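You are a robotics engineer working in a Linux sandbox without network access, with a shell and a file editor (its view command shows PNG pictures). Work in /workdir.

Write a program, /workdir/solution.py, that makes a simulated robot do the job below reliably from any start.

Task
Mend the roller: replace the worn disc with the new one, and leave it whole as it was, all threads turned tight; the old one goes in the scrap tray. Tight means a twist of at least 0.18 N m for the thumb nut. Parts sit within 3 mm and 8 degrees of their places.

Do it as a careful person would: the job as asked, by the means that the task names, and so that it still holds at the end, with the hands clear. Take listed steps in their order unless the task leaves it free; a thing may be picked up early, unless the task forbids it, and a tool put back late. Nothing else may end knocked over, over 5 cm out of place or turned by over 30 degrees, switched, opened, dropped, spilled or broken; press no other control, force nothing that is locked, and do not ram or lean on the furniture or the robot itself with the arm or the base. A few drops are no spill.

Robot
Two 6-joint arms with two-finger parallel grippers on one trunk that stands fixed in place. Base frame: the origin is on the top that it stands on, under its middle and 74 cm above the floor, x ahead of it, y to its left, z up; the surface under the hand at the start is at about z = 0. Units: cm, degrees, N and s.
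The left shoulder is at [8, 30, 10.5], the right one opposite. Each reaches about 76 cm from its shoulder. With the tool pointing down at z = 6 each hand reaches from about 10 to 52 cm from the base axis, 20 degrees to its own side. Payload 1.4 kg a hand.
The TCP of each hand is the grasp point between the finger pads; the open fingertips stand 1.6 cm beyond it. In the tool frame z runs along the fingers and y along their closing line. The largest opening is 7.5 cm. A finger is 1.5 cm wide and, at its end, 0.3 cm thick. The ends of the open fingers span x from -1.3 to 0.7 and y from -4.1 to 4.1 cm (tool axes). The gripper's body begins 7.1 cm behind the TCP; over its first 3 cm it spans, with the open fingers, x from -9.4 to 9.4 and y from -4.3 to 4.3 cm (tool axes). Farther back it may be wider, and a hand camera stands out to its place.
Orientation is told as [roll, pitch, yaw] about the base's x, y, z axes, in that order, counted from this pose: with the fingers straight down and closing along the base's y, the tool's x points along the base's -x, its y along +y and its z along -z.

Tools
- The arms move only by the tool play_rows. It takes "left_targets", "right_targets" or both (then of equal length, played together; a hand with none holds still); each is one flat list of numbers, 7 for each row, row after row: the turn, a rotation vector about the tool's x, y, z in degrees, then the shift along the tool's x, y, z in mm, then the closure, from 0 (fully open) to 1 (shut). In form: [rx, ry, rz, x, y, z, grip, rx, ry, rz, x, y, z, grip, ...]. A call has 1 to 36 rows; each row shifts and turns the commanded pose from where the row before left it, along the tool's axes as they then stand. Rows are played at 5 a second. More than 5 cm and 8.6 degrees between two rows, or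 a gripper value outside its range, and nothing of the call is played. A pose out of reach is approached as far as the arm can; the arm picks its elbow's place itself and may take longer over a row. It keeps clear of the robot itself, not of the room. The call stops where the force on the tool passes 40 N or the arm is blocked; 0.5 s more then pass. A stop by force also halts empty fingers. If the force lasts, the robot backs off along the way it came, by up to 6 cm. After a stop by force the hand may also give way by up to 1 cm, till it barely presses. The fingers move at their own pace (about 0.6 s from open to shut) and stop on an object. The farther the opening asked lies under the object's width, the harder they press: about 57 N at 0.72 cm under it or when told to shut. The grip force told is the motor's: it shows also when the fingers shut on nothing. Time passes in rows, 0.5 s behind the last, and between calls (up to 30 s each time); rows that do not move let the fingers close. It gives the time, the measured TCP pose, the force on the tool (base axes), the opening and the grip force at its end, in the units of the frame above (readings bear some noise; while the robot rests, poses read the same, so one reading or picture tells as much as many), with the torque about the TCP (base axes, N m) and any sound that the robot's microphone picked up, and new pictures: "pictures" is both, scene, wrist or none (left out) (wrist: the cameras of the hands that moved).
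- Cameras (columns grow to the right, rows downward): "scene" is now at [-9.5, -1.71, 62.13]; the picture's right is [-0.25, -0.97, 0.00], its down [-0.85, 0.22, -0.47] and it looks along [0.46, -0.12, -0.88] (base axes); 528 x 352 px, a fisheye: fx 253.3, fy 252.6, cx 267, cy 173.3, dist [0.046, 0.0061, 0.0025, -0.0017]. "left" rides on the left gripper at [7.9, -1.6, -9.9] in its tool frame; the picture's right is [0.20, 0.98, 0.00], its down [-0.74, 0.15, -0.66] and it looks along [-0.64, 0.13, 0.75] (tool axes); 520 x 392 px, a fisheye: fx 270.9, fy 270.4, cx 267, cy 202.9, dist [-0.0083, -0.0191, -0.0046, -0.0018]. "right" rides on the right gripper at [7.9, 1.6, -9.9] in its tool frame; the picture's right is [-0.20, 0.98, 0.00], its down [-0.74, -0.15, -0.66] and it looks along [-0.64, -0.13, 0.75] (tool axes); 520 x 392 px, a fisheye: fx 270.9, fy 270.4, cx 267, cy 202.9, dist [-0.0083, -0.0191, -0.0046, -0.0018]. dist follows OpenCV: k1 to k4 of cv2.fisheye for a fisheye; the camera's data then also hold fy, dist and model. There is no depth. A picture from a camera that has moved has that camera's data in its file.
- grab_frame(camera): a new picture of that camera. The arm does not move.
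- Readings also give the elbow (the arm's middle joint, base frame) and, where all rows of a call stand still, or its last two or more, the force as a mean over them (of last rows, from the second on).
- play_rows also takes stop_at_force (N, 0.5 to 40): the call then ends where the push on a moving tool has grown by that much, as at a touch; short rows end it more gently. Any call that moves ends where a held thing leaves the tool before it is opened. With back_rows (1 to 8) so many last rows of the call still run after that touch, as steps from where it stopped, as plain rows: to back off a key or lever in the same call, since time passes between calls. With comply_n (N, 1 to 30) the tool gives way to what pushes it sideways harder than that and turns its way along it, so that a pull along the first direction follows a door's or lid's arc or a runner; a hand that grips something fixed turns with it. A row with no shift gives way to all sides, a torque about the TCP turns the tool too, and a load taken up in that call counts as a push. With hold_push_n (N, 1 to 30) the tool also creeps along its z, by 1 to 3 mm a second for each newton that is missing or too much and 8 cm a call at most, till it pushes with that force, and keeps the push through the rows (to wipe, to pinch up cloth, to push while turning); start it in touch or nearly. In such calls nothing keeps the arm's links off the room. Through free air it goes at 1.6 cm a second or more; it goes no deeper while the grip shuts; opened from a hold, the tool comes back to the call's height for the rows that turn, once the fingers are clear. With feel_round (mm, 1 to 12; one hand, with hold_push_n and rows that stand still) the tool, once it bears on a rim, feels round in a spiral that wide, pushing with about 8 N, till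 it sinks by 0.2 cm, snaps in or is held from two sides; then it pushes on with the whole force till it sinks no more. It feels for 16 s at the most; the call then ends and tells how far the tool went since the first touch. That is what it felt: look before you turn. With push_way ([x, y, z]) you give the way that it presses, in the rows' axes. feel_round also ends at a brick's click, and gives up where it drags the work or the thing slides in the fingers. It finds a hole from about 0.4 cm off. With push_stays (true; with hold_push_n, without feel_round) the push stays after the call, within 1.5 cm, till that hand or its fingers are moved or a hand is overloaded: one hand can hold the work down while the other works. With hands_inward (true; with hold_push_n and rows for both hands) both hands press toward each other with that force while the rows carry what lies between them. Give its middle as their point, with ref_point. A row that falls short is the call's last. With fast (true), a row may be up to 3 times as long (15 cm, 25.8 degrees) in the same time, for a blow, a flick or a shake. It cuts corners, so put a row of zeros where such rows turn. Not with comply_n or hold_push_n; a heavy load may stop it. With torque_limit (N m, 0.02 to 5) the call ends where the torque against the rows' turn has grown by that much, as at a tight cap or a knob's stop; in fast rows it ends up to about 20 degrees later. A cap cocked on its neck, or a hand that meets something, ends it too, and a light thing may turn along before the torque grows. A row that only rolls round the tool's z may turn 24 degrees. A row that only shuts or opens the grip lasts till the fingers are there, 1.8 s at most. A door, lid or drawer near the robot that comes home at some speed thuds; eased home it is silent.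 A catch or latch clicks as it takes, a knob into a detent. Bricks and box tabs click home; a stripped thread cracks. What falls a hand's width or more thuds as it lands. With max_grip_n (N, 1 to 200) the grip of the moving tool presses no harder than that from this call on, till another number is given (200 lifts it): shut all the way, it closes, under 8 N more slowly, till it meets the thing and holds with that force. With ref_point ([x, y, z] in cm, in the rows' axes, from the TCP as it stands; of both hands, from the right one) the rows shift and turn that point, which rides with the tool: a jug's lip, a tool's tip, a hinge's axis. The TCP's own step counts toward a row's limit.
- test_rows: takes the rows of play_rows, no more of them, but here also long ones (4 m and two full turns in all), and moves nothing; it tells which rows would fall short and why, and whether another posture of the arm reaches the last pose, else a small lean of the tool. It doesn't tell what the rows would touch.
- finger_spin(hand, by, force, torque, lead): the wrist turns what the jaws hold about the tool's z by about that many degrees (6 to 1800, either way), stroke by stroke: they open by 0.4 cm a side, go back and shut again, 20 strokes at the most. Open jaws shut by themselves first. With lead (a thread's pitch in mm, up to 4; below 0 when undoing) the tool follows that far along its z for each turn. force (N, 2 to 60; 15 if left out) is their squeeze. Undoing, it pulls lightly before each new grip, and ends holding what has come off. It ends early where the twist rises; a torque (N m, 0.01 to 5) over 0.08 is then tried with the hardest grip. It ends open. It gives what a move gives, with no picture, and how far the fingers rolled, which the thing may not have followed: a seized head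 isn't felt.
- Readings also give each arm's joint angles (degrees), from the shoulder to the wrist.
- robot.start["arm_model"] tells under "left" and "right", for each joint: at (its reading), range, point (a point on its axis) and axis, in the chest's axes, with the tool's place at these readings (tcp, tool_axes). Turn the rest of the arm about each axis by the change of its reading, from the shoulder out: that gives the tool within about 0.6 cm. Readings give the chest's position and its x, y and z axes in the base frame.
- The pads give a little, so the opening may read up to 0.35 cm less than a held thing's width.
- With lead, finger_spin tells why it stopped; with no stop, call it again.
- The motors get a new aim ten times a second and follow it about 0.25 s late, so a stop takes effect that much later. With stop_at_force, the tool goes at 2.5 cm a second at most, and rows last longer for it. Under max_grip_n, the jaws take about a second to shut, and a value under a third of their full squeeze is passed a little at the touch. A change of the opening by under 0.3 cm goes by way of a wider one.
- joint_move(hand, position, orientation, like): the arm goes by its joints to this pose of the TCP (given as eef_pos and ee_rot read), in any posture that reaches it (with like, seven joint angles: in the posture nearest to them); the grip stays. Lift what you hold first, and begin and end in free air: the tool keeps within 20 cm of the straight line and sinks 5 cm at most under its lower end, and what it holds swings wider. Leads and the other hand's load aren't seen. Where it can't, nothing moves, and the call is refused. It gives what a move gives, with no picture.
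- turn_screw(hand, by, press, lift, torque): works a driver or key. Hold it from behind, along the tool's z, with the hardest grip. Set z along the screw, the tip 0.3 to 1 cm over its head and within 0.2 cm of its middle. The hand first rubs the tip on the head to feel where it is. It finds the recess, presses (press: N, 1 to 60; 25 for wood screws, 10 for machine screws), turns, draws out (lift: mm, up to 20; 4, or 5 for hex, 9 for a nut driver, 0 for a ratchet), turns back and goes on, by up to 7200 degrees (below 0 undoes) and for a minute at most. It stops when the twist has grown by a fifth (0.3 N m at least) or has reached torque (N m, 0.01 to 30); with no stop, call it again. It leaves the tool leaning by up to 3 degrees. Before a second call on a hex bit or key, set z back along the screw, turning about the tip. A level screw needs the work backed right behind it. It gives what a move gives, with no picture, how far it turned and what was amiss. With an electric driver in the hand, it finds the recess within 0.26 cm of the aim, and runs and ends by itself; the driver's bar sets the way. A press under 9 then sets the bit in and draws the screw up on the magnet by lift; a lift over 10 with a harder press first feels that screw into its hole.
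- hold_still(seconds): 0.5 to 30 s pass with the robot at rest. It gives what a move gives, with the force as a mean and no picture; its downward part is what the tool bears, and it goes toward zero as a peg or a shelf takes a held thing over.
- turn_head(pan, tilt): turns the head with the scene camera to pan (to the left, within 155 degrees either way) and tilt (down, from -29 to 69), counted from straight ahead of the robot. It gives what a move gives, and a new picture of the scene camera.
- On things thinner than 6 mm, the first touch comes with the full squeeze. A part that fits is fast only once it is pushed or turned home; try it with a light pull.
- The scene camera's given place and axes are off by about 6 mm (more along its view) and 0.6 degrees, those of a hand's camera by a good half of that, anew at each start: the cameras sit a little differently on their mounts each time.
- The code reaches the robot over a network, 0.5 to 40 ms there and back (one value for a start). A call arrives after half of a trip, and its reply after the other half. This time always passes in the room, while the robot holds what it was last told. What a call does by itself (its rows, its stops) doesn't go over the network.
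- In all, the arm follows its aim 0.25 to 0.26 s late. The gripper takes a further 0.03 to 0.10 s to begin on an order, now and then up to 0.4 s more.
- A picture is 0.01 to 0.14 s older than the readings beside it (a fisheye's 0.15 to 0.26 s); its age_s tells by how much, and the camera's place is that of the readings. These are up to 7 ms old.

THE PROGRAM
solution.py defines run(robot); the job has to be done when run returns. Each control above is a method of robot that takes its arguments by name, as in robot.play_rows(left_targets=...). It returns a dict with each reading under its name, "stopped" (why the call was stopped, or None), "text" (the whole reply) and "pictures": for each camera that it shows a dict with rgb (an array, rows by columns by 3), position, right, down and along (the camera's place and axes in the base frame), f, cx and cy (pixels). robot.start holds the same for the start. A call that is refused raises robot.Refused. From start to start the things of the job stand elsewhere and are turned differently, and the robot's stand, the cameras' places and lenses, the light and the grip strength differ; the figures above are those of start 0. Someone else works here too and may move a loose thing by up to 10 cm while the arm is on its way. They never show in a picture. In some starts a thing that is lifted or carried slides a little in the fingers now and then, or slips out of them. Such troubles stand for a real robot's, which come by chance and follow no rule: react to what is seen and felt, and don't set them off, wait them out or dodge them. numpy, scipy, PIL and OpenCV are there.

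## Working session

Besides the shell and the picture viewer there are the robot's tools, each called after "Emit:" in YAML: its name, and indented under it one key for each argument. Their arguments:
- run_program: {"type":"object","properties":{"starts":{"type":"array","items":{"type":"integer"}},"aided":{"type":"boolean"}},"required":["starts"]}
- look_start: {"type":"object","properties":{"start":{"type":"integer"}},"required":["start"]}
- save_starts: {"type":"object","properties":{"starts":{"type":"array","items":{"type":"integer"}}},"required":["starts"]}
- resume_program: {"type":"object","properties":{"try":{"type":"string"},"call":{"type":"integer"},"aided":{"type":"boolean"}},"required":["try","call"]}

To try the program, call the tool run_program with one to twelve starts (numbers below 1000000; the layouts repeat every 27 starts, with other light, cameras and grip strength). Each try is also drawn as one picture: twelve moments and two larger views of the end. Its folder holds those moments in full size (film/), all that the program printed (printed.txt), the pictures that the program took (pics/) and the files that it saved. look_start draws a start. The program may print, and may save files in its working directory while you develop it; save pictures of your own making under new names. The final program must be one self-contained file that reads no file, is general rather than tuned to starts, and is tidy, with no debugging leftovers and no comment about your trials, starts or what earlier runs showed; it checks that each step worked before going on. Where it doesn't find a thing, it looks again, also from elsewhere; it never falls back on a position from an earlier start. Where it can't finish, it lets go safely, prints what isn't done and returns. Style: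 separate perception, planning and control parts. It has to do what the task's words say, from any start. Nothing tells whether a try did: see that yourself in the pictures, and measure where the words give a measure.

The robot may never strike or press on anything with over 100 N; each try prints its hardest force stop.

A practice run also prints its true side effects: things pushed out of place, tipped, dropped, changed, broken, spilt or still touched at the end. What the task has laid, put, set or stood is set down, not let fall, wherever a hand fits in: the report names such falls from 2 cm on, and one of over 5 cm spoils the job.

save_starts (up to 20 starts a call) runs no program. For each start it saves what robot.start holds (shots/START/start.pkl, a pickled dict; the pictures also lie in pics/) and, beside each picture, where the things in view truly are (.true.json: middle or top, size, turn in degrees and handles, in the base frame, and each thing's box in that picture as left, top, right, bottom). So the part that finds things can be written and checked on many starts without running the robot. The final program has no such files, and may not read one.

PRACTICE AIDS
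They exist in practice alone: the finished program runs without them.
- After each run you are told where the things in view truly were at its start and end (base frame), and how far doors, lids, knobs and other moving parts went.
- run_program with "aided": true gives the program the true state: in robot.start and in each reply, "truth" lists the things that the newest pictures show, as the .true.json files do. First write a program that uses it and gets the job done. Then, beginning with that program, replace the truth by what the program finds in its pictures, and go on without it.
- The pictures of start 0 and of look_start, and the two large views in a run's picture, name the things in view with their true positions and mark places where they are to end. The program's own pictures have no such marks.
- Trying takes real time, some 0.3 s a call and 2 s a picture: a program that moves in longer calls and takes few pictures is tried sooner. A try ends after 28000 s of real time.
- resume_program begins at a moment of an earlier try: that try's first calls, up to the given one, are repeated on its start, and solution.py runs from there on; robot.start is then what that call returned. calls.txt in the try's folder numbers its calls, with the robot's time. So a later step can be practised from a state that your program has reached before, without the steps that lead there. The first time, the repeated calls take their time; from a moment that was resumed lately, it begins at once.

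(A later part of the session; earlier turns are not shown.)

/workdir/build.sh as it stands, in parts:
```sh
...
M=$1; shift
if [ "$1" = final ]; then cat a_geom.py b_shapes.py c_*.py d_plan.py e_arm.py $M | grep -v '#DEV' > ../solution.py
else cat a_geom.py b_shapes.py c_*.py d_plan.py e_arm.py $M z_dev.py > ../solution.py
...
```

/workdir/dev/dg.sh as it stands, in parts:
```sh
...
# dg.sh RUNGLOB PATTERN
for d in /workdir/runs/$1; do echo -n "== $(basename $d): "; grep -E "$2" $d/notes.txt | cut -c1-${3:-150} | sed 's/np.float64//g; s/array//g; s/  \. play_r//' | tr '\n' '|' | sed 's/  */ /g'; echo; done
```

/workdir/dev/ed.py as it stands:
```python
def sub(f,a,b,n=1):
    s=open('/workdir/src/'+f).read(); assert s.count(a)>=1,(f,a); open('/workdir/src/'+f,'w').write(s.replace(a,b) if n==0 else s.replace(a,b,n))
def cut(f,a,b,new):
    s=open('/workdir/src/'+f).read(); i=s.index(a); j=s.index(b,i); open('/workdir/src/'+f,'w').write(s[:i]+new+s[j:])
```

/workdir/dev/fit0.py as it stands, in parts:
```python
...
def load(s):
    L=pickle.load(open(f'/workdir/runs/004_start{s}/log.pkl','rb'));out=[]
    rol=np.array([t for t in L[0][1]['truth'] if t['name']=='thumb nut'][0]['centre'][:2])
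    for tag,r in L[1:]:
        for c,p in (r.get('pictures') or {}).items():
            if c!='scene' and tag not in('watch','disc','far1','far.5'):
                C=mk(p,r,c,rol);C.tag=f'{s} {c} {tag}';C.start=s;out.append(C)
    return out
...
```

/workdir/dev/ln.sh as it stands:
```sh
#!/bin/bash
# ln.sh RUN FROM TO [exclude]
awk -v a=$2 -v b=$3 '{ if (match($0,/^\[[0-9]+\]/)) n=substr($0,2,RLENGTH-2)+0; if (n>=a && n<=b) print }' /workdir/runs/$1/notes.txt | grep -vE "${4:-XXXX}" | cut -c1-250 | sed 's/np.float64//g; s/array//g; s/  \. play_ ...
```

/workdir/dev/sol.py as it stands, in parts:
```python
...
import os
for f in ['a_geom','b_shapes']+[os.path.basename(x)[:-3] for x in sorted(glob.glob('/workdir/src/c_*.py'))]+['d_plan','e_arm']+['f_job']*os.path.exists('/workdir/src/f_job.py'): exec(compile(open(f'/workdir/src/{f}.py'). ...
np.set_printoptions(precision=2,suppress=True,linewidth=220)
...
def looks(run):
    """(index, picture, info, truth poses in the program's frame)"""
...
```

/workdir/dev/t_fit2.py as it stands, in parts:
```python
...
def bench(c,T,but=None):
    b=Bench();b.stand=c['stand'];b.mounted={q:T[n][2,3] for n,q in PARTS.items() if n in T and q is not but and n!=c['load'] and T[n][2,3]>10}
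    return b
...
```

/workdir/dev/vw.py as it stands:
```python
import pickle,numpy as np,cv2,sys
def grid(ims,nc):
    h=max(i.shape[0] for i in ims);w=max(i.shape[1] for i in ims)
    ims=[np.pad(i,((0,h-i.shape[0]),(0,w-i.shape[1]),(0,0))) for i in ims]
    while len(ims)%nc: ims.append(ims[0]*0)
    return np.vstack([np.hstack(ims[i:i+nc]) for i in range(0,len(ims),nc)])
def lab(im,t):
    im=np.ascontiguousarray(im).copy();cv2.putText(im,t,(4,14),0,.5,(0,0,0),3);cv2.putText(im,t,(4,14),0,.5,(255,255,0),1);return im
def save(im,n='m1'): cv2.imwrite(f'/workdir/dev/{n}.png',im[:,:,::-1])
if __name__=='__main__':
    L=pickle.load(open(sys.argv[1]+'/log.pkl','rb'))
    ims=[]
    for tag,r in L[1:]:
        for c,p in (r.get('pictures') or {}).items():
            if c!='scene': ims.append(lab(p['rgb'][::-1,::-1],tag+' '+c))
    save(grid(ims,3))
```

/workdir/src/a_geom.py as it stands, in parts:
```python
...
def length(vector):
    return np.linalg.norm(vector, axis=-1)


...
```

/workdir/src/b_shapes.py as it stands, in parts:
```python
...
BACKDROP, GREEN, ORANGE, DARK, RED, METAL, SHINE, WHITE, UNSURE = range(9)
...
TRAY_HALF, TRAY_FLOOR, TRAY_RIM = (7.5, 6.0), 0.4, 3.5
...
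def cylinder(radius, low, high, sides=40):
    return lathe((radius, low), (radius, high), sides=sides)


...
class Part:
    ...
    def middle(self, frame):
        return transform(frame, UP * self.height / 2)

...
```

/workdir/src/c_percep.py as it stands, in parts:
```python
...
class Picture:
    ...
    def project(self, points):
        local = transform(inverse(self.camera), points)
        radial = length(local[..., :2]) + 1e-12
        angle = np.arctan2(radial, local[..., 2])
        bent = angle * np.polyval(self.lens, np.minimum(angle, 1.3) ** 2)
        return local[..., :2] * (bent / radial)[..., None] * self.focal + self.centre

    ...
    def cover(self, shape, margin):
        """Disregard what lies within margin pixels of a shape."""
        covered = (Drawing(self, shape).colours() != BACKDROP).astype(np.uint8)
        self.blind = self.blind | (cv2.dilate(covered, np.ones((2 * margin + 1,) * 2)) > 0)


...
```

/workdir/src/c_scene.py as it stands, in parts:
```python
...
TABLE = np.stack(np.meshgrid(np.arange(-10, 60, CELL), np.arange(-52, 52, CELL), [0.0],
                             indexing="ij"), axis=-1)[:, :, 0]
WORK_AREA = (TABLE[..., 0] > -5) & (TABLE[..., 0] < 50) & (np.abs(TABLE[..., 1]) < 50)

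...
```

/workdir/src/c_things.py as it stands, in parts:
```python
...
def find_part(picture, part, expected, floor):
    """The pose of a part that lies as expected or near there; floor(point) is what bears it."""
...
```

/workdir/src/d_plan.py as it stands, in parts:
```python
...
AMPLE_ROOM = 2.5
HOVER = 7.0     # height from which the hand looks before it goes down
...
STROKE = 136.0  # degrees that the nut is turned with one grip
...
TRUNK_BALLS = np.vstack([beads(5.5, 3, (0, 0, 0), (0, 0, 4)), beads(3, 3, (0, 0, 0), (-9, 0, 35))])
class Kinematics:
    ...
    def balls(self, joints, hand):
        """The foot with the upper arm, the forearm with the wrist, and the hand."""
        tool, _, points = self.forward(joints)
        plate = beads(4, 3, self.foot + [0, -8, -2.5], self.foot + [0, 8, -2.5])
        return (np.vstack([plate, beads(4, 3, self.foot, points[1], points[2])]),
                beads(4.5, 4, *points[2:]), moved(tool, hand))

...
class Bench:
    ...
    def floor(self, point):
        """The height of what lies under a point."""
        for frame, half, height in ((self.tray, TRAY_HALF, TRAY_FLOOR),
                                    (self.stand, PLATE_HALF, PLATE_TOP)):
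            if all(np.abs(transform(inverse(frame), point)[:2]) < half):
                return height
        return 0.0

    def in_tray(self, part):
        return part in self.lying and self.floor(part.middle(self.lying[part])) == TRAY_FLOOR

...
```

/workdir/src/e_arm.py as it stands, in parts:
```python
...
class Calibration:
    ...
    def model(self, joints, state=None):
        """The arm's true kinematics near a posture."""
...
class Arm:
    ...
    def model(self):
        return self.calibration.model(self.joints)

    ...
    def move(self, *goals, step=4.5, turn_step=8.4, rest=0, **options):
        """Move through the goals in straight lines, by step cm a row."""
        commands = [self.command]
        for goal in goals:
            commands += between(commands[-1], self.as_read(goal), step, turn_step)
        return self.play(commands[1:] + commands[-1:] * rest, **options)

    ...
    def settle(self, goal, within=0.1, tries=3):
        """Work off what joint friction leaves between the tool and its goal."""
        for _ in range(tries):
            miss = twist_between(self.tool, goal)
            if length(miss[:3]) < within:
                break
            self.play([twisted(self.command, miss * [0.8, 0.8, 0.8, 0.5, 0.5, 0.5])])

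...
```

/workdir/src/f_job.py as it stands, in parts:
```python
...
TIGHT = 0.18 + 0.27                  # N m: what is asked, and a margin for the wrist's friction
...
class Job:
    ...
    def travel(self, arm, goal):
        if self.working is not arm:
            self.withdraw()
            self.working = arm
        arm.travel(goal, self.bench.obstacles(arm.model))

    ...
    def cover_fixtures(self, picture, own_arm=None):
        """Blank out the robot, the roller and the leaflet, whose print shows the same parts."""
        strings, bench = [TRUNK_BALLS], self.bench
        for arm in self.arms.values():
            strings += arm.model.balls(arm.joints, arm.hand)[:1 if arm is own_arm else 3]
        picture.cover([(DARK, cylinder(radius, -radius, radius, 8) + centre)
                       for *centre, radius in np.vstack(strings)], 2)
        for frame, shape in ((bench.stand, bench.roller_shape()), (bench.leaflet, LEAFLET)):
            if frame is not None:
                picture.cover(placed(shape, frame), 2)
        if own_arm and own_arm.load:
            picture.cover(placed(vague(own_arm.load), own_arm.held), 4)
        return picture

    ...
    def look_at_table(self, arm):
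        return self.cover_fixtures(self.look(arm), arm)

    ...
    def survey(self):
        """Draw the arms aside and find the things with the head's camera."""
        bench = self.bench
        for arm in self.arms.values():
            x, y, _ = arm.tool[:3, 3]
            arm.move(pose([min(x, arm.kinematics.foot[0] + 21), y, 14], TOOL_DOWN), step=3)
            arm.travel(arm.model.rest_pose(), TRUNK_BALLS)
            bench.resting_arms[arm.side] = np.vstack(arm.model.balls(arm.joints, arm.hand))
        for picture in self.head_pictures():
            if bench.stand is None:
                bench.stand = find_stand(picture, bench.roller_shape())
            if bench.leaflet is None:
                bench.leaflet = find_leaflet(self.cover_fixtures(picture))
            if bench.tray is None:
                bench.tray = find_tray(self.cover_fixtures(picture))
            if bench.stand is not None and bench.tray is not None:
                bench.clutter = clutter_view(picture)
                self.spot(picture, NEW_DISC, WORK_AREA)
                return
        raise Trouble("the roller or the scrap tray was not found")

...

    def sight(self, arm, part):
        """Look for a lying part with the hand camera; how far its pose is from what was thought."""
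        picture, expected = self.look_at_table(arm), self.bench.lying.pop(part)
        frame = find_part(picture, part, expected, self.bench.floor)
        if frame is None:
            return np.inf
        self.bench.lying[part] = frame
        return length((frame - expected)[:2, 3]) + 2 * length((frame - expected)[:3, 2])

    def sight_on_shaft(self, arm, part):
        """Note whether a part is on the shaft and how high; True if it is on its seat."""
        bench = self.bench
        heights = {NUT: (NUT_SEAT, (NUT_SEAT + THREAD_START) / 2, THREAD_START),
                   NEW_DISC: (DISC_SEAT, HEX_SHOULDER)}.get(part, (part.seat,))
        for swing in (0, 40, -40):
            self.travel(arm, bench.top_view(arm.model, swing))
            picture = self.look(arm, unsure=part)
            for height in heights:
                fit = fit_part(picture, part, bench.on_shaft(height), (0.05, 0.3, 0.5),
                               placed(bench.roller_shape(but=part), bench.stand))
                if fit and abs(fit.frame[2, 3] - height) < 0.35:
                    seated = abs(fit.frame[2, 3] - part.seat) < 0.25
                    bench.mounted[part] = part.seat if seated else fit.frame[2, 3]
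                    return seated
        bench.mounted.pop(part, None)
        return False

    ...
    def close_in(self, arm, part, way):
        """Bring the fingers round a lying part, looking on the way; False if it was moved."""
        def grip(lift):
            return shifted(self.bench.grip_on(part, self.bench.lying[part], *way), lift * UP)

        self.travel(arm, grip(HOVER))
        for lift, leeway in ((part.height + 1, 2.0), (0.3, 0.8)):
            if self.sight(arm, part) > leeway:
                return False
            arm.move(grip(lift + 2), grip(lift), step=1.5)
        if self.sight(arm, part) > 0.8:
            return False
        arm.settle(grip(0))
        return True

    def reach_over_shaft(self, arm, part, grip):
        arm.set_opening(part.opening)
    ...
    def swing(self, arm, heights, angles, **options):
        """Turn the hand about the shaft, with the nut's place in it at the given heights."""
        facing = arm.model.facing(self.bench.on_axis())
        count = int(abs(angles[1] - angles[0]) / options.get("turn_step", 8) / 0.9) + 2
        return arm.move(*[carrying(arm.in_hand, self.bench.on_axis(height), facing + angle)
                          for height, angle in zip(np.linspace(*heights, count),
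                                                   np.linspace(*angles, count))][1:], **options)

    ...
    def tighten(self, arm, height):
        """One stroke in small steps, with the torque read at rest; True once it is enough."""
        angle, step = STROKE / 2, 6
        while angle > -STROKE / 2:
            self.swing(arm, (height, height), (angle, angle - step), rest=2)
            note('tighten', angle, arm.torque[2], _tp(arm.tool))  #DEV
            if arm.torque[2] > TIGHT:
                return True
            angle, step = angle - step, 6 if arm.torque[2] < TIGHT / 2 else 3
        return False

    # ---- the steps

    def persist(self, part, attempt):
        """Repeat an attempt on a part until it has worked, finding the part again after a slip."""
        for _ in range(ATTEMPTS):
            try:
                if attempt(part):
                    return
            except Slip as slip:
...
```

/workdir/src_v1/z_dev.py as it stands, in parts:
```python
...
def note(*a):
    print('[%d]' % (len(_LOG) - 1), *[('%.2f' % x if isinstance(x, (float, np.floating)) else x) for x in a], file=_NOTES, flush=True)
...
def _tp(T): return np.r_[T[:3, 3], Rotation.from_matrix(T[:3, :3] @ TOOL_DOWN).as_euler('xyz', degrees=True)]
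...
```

```bash
cd /workdir/dev; ./ln.sh 013_start3 168 182 'register|route'; ./ln.sh 013_start5 346 352 'register|route'; ./ln.sh 013_start1 345 358 'register|route|fit '; python3 - <<'E'
from sol import *
ims=[]
for run,idx in (('013_start3',range(174,181)),('013_start5',range(347,353)),('013_start1',range(349,357))):
    L=pickle.load(open('/workdir/runs/'+run+'/log.pkl','rb'))
    for i in idx:
        for c,p in (L[i][2].get('pictures') or {}).items():
            im=p['rgb'] if c=='scene' else p['rgb'][::-1,::-1]
            ims.append(lab(im,'%s %d %s'%(run,i,c)))
save(grid(ims,3))
E
```

```text
[168] r t254 [24.03, -12.74, 19.34] [1.6, -19.9, 46.7] F [0.9, 2.0, 1.0] T [-0.02, 0.01, 0.03] w 7.49 0.00
[169] r t255 [24.1, -12.77, 19.36] [1.7, -19.9, 46.6] F [-0.6, -0.6, -0.7] T [0.02, 0.02, 0.03] w 7.49 0.00
[170] r t256 [24.09, -12.77, 19.36] [1.7, -19.9, 46.6] F [-0.17, 0.23, 0.15] T [0.01, -0.01, 0.02] w 7.49 0.10
[170] TRUTH worn disc [7.0, -5.0, 2.8] 17.00 52
[170] TRUTH scrap tray [14.3, 2.1, 1.8] -86.00 0
[171] r t258 [25.86, -13.38, 19.24] [-2.1, -22.0, 86.9] F [-0.4, -0.1, -1.2] T [-0.04, -0.03, 0.0] w 7.49 0.00
[172] r t258 [25.86, -13.38, 19.24] [-2.1, -22.0, 86.9] F [-0.63, -0.02, -0.28] T [0.0, 0.0, -0.01] w 7.49 0.10
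[173] r t262 [23.25, -11.41, 19.23] [2.6, -17.3, 6.0] F [1.0, -0.1, 1.0] T [-0.04, 0.0, 0.05] w 7.49 0.00
[174] r t262 [23.23, -11.39, 19.23] [2.6, -17.3, 6.1] F [-0.19, 0.02, -0.07] T [-0.01, 0.0, 0.04] w 7.49 0.00
[175] r t266 [24.64, -44.02, 15.68] [1.7, -12.6, -30.2] F [1.1, -0.5, 0.4] T [0.0, 0.02, -0.01] w 7.49 0.20
[176] . turn_head
[176] blob worn disc 0.67 [ 8. -4.75 0. ]
[176] pick right ((125.45042078997606), 40) 0.12
[177] r t268 [24.63, -44.02, 15.66] [1.8, -12.5, -30.2] F [0.63, -0.49, 0.46] T [-0.03, 0.02, 0.0] w 7.49 0.00
[178] r t275 [7.46, -4.11, 10.11] [-5.5, -43.1, 138.1] F [-0.7, -0.4, 0.6] T [-0.03, -0.01, 0.01] w 7.49 0.10
[179] r t276 [7.5, -4.12, 10.12] [-5.5, -43.1, 138.1] F [0.38, 0.49, 0.7] T [-0.04, 0.02, -0.02] w 7.49 0.00
[179] blob worn disc 0.18 [5.75 0.25 0. ]
[180] r t277 [7.5, -4.12, 10.11] [-5.5, -43.1, 138.1] F [0.09, 0.07, 0.18] T [0.02, -0.01, -0.01] w 7.49 0.00
[181] r t277 [7.48, -4.12, 10.12] [-5.5, -43.1, 138.2] F [0.0, 0.4, 0.1] T [0.0, 0.03, 0.0] w 7.49 0.00
[182] r t284 [24.84, -43.95, 15.49] [2.2, -12.4, -30.0] F [1.6, -1.5, 1.4] T [0.03, 0.03, 0.01] w 7.49 0.10
[346] r t487 [18.81, -1.95, 19.72] [1.4, -21.8, 19.5] F [0.09, 0.0, 0.06] T [-0.02, 0.01, 0.05] w 5.47 0.00
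[346] fit thumb nut 2 0.02 0.05 [20.33 -1.39 13.56 0. 0. 0.25] [-0. -0. -0.04] 
[346] fit thumb nut 0 0.00 0.04 [20.33 -1.38 14.08 -0.01 -0. 0.25] [0. 0.01 0.11] 
[346] fit thumb nut 1 0.01 0.05 [20.33 -1.39 14.45 0. -0. 0.25] [0. 0. 0.1] 
[347] r t491 [24.99, -44.6, 15.83] [-2.5, -12.6, -38.0] F [1.8, -0.7, 1.1] T [0.01, 0.02, -0.01] w 5.47 0.00
[348] . turn_head
[348] blob thumb nut 0.63 [ 6.25 -5.5 0. ]
[348] pick right ((139.39198598029623), 40) 2.27
[349] r t494 [24.98, -44.6, 15.82] [-2.5, -12.5, -38.0] F [0.8, -0.36, 0.22] T [0.04, -0.02, 0.0] w 5.47 0.00
[350] r t500 [7.09, -5.71, 9.46] [-1.9, -38.3, 137.4] F [1.4, 1.1, 0.7] T [-0.05, 0.05, -0.01] w 5.47 0.00
[351] r t501 [7.14, -5.72, 9.43] [-1.9, -38.3, 137.2] F [0.32, 0.54, 0.52] T [-0.07, -0.02, -0.01] w 5.47 0.00
[351] blob thumb nut 0.25 [15.25 1.5 0. ]
[351] fit thumb nut 0 0.00 0.00 [ 6.25 -5.5 0. 0. 0. 0. ] [0. 0. 0.] 
[351] fit thumb nut 0 0.00 0.00 [ 6.25 -5.5 0. 0. 0. 0. ] [0. 0. 0.] 
[352] r t502 [7.14, -5.72, 9.43] [-1.9, -38.3, 137.2] F [0.24, 0.48, 0.18] T [-0.06, 0.0, 0.02] w 5.47 0.00
[345] r t490 [26.57, 4.15, 19.14] [4.7, -27.0, 99.1] F [-1.15, -1.15, -1.38] T [0.04, -0.02, -0.01] w 5.43 0.10
[346] r t494 [24.33, 5.59, 18.9] [0.1, -24.5, 21.3] F [0.1, -1.8, -1.1] T [0.03, 0.0, 0.02] w 5.43 0.20
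[347] r t494 [24.24, 5.63, 18.88] [0.0, -24.5, 21.5] F [0.16, -0.54, -0.71] T [0.02, 0.02, 0.0] w 5.43 0.10
[348] r t499 [25.19, -42.4, 15.79] [1.7, -6.7, -36.8] F [-0.8, 0.6, -0.4] T [0.02, 0.03, 0.03] w 5.43 0.00
[349] . turn_head
[349] blob thumb nut 0.89 [28. 0.25 0. ]
[349] pick right ((113.96361501076922), 40) 1.85
[350] r t501 [25.16, -42.43, 15.78] [1.8, -6.6, -36.9] F [-0.11, -0.31, 0.44] T [0.02, 0.04, 0.0] w 5.43 0.00
[351] r t506 [28.54, -2.18, 9.09] [6.1, -40.1, 108.3] F [-1.5, -0.1, -0.8] T [0.0, 0.01, 0.0] w 5.43 0.10
[352] r t507 [28.52, -2.12, 9.04] [6.2, -40.2, 108.3] F [-0.53, -0.6, 0.32] T [-0.02, 0.02, -0.03] w 5.43 0.10
[352] blob thumb nut 0.84 [28. -0.5 0. ]
[352] FOUND thumb nut 0.60 [27.61 0.26 1.03] 0.06 -36.04
[353] r t509 [28.17, -1.72, 5.09] [5.6, -40.4, 109.2] F [0.5, 0.6, 0.7] T [0.02, 0.0, -0.01] w 5.43 0.10
[354] r t509 [28.14, -1.71, 5.08] [5.7, -40.4, 109.2] F [0.4, 0.27, 0.5] T [-0.05, 0.01, -0.02] w 5.43 0.20
[354] blob thumb nut 0.78 [28.25 -1. 0. ]
[354] FOUND thumb nut 0.65 [27.52 0.66 0.73] 0.12 -21.07
[355] r t511 [28.13, -1.24, 2.37] [5.7, -40.5, 109.3] F [0.0, -0.1, -0.4] T [-0.03, -0.02, 0.05] w 5.43 0.10
[356] r t512 [28.13, -1.24, 2.37] [5.7, -40.5, 109.3] F [-0.15, -0.23, 0.3] T [-0.01, 0.01, -0.02] w 5.43 0.00
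[356] blob thumb nut 0.78 [28.75 -2. 0. ]
[357] r t513 [28.13, -1.25, 2.37] [5.7, -40.5, 109.3] F [0.13, -0.13, 0.59] T [-0.02, -0.01, -0.05] w 5.43 0.10
[358] r t515 [28.25, -1.23, 8.61] [5.9, -40.5, 109.1] F [0.8, -1.1, -0.7] T [0.02, 0.0, 0.0] w 5.43 0.10
```

View /workdir/dev/m1.png

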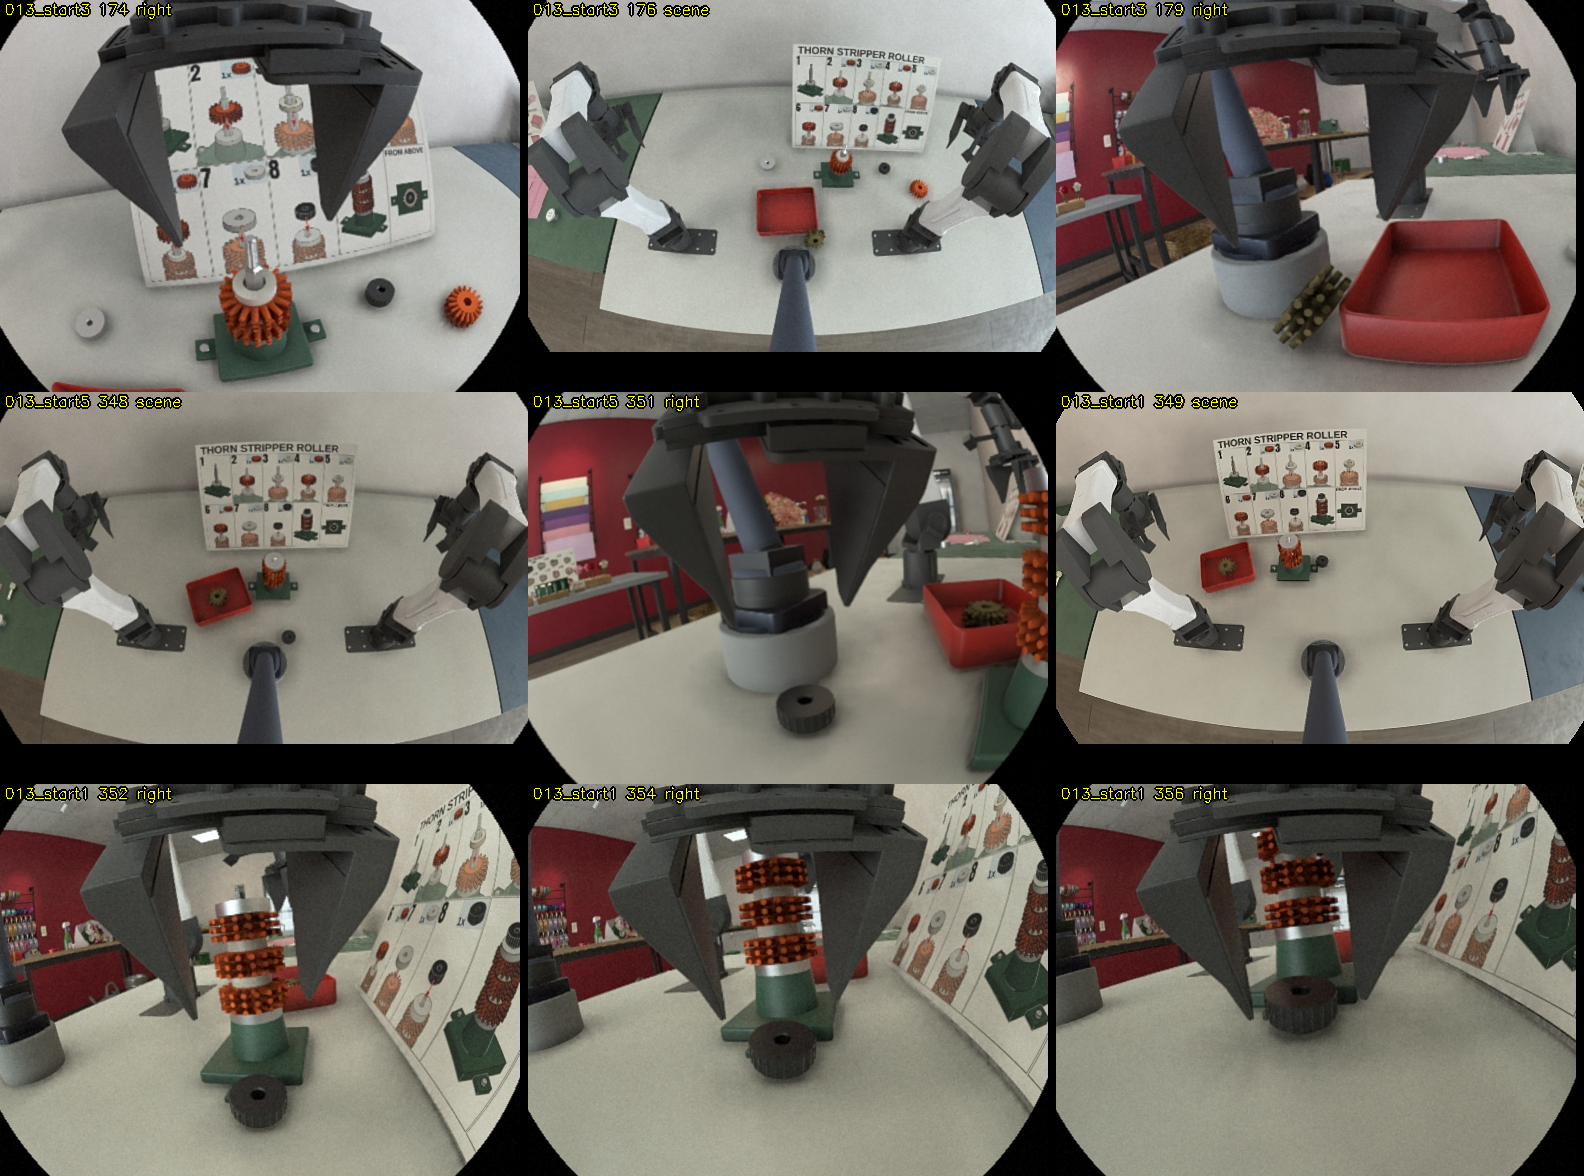

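```bash
cd /workdir/dev; python3 - <<'E'
from sol import *
ims=[]
for run,ii in (('013_start3',179),('013_start5',351),('013_start1',352)):
    for i,p,c,T in looks(run):
        if i==ii:
            p.cover([(DARK, cylinder(radius, -radius, radius, 8) + centre) for *centre, radius in TRUNK_BALLS], 2)
            im=p.rgb.copy(); im[p.blind]=im[p.blind]*[.6,.6,.6]+[0,0,100]
            for q in p.project(cylinder(5.0,0,4.5)): cv2.circle(im,tuple(q.astype(int)),1,(255,255,0),-1)
            ims.append(lab(im[::-1,::-1],run))
save(grid(ims,3))
E
```

```text
(no output)
```

View /workdir/dev/m1.png

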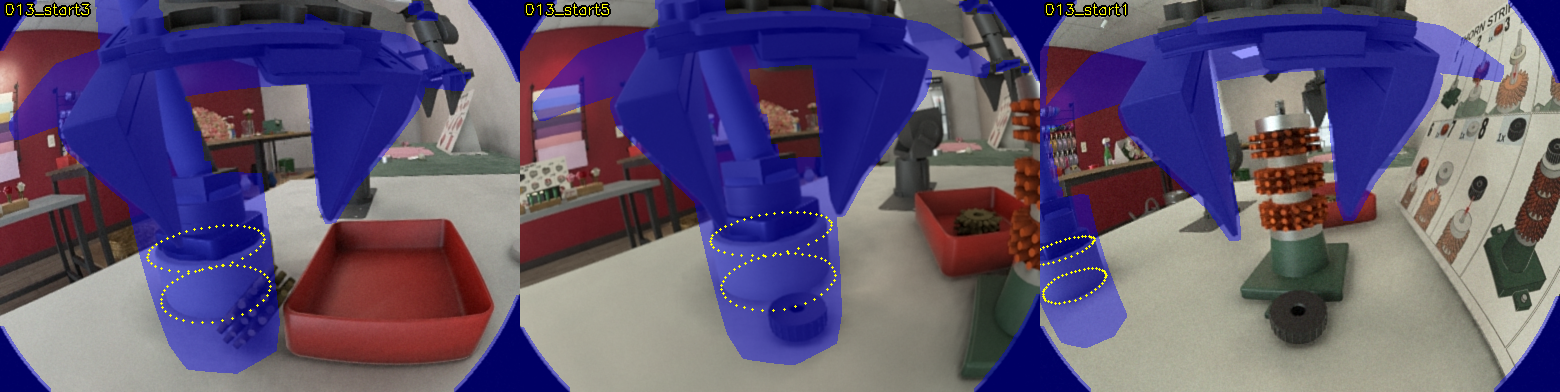

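```bash
cd /workdir/dev; grep -nE "DROP|blob|pick|FOUND|TROUBLE|reach|stopped" ../runs/013_start7/notes.txt | tail -42 | cut -c1-330 | sed 's/np.float64//g'
```

```text
17:[5] blob new disc 0.99 [ 25.5 -18.5   0. ]
159:[101] DROP thumb nut [11.54 -8.1   8.78]
190:[113] blob thumb nut 0.96 [11.75 -5.75  0.  ]
191:[113] pick right ((76.61602048138602), 20) 3.94
197:[116] blob thumb nut 0.97 [12.   -5.75  0.  ]
199:[116] FOUND thumb nut 1.00 [11.97 -5.69  0.78] 0.08 -60.99
203:[118] blob thumb nut 0.91 [12.  -5.5  0. ]
205:[118] FOUND thumb nut 0.98 [11.94 -5.74  0.84] 0.16 -101.40
209:[120] blob thumb nut 0.81 [12.  -5.5  0. ]
211:[120] FOUND thumb nut 0.98 [11.91 -5.76  0.87] 0.31 -128.20
248:[140] DROP end flange [ 28.31 -13.49  20.09]
273:[152] blob end flange 0.04 [  2.5 -49.5   0. ]
275:[153] blob end flange 0.02 [ -0.25 -49.5    0.  ]
277:[154] blob end flange 0.12 [11.5  5.   0. ]
282:[156] blob end flange 0.47 [15.75 -2.75  0.  ]
283:[156] pick right ((50.275613033176555), 15) 1.49
291:[160] blob end flange 0.46 [15.5 -0.5  0. ]
316:[165] blob end flange 0.45 [11.    5.25  0.  ]
317:[165] pick left ((-148.5343365836256), 20) 1.05
323:[168] blob end flange 0.26 [10.75 -6.5   0.  ]
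346:[172] blob end flange 0.74 [ -2.25 -23.75   0.  ]
347:[172] pick left ((-108.70530595098387), 40) 1.48
353:[175] blob end flange 0.32 [ -8.   -34.25   0.  ]
373:[178]   . play_r l t282 [-1.57, -23.55, 9.96] [-3.3, -39.9, -100.9] F [0.2, 1.6, -0.7] T [-0.05, 0.03, -0.03] w 6.40 0.00 left hand out of reach, approached as far as the arm can: row 1 (row 1: the arm would meet the other arm; short by 0.5 cm and 1.0 degrees)
375:[179]   . play_r l t283 [-1.38, -23.49, 9.95] [-3.2, -39.7, -100.8] F [0.0, 0.3, -0.3] T [0.0, 0.01, -0.01] w 6.40 0.00 left hand out of reach, approached as far as the arm can: row 1 (row 1: the arm would meet the other arm; short by 2.8 cm and 5.0 degrees)
376:[179] TROUBLE Traceback (most recent call last):
389:    return self.pick_up(part)
391:  File "solution.py", line 1437, in pick_up
408:[181]   . play_r l t285 [-1.47, -23.35, 10.18] [-3.4, -39.4, -100.7] F [-0.4, 0.3, 0.7] T [-0.02, 0.0, 0.01] w 7.51 0.10 stops so far: 1 stopped in row 2 (left hand): the arm was blocked (arm near the other arm); the commanded pose is now the measured one
410:[182]   . play_r l t286 [-1.43, -23.16, 10.96] [-3.4, -38.8, -100.7] F [0.8, 3.6, -0.4] T [-0.05, 0.0, -0.02] w 7.51 0.00 left hand out of reach, approached as far as the arm can: row 1 (row 1: the arm would meet the other arm; short by 1.2 cm and 0.0 degrees) stops so far: 1
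412:[183]   . play_r l t286 [-1.46, -23.16, 10.98] [-3.4, -38.8, -100.7] F [0.3, 1.1, -0.6] T [-0.05, 0.0, -0.01] w 7.51 0.10 left hand out of reach, approached as far as the arm can: row 1 (row 1: the arm would meet the other arm; short by 2.1 cm and 0.0 degrees) stops so far: 1
```

```bash
cd /workdir/runs; for d in *_start*; do if grep -q "slipped" $d/printed.txt 2>/dev/null && ! grep -q DROP $d/notes.txt; then echo "== $d: $(grep slipped $d/printed.txt | tr '\n' ';')"; grep -nE "left the|leaves the|no longer" $d/notes.txt | cut -c1-260 | head -3; fi; done; ls
```

```text
== 009_start24: the thumb nut slipped out of the fingers;
480:[258]   . play_r l t336 [22.71, 6.96, 16.88] [-2.5, -8.0, 18.8] F [0.0, -1.1, 0.3] T [0.0, -0.02, -0.02] w 0.00 39.90 stopped in row 10 (left hand): the held thing left the tool; the commanded pose is now the measured one
== 009_start3: the thumb nut slipped out of the fingers;
449:[247]   . play_r r t330 [25.28, -8.31, 16.78] [-3.5, -24.8, 115.8] F [-0.4, 0.0, -0.5] T [0.03, 0.0, -0.02] w 0.00 39.10 stopped in row 1 (right hand): the held thing left the tool; the commanded pose is now the measured one
== 012_start12: the thumb nut slipped out of the fingers;the end flange slipped out of the fingers;
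265:[134]   . play_r r t214 [27.4, -16.12, 14.89] [-2.0, -12.3, 5.3] F [-0.5, 0.3, 0.7] T [0.03, -0.03, -0.03] w 0.00 42.60 heard: thud stopped in row 13 (right hand): the held thing left the tool; the commanded pose is now the measured one
== 012_start14: the end flange slipped out of the fingers;
367:[208]   . play_r r t282 [26.21, -9.69, 17.8] [-0.8, -15.8, 50.4] F [1.2, -0.2, 1.6] T [0.05, 0.0, 0.05] w 0.00 39.20 stopped in row 7 (right hand): the held thing left the tool; the commanded pose is now the measured one
== 012_start23: the new disc slipped out of the fingers;
263:[156]   . play_r r t234 [25.88, -21.4, 12.04] [1.8, -18.4, 23.8] F [0.1, 0.4, 1.3] T [0.04, 0.07, -0.01] w 0.00 43.70 stopped in row 4 (right hand): the held thing left the tool; the commanded pose is now the measured one
== 012_start25: the end flange slipped out of the fingers;
187:[116]   . play_r r t182 [25.17, -10.96, 18.69] [2.1, -19.7, 39.2] F [0.1, -0.6, 0.8] T [0.04, 0.02, -0.02] w 0.00 39.70 stopped in row 8 (right hand): the held thing left the tool; the commanded pose is now the measured one
003_start0
004_start11
004_start15
004_start17
004_start21
005_start0
006_start0
006_start13
006_start24
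006_start3
007_start0
008_start0
009_start0
009_start11
009_start13
009_start19
009_start20
009_start24
009_start3
009_start5
010_start0
010_start1
010_start10
010_start11
010_start19
010_start2
010_start4
010_start5
010_start6
010_start7
010_start8
010_start9
011_start0
012_start12
012_start14
012_start15
012_start16
012_start17
012_start18
012_start21
012_start22
012_start23
012_start25
012_start26
012_start4
013_start0
013_start1
013_start2
013_start3
013_start5
013_start7
014_start15
```

```bash
cd /workdir/dev; python3 - <<'E'
from ed import *
sub('f_job.py','''        picture.cover([(DARK, cylinder(radius, -radius, radius, 8) + centre)
                       for *centre, radius in np.vstack(strings)], 2)''','''        picture.cover([(DARK, cylinder(radius, max(z - radius, 0), z + radius, 8) + [x, y, 0])
                       for x, y, z, radius in np.vstack(strings)], 2)''')
sub('f_job.py','''            bench.resting_arms[arm.side] = np.vstack(arm.model.balls(arm.joints, arm.hand))''','''            balls = np.vstack(arm.model.balls(arm.joints, arm.hand))
            bench.resting_arms[arm.side] = balls + [0, 0, 0, AMPLE_ROOM]''')
cut('f_job.py','    def sight(self','    def sight_on_shaft','''    def sight(self, arm, part):
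        """Look for a lying part with the hand camera; how far off it was, or None if not seen."""
        expected = self.bench.lying[part]
        frame = find_part(self.look_at_table(arm), part, expected, self.bench.floor)
        if frame is None:
            return None
        self.bench.lying[part] = frame
        return length((frame - expected)[:2, 3]) + 2 * length((frame - expected)[:3, 2])

''')
cut('f_job.py','        self.travel(arm, grip(HOVER))','        arm.settle(grip(0))','''        self.travel(arm, grip(HOVER))
        miss = self.sight(arm, part)
        if miss is None:
            del self.bench.lying[part]
        if miss is None or miss > 2:
            return False
        for lift in (part.height + 1, 0.3):
            arm.move(grip(lift + 2), grip(lift), step=1.5)
            if (self.sight(arm, part) or 0) > 0.8:
                return False
''')
sub('f_job.py','''        self.sight(arm, part)
        return self.bench.in_tray(part)''','''        return self.sight(arm, part) is not None and self.bench.in_tray(part)''')
sub('d_plan.py','return part in self.lying and self.floor(part.middle(self.lying[part])) == TRAY_FLOOR','return self.floor(part.middle(self.lying[part])) == TRAY_FLOOR')
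cut('f_job.py','        angle, step = STROKE / 2, 6','    # ---- the steps','''        for angle in np.arange(STROKE / 2, -STROKE / 2, -3):
            self.swing(arm, (height, height), (angle, angle - 3), rest=2)
            note('tighten', angle, arm.torque[2], _tp(arm.tool))  #DEV
            if arm.torque[2] > TIGHT:
                return True
        return False

''')
sub('c_scene.py','(TABLE[..., 0] > -5)','(TABLE[..., 0] > 0)')
E
cd ..; ./build.sh f_job.py; grep -n "tighten " runs/012_start15/notes.txt | tail -30 | cut -c1-110
```

```text
549:[326] tighten 20.00 0.16 [ 30.38  -1.04  15.67  -0.2  -20.06  70.69]
551:[327] tighten 18.50 0.40 [ 30.4   -1.07  15.67  -0.2  -20.26  70.49]
553:[328] tighten 17.00 0.61 [ 30.44  -1.1   15.66  -0.31 -20.16  70.18]
```

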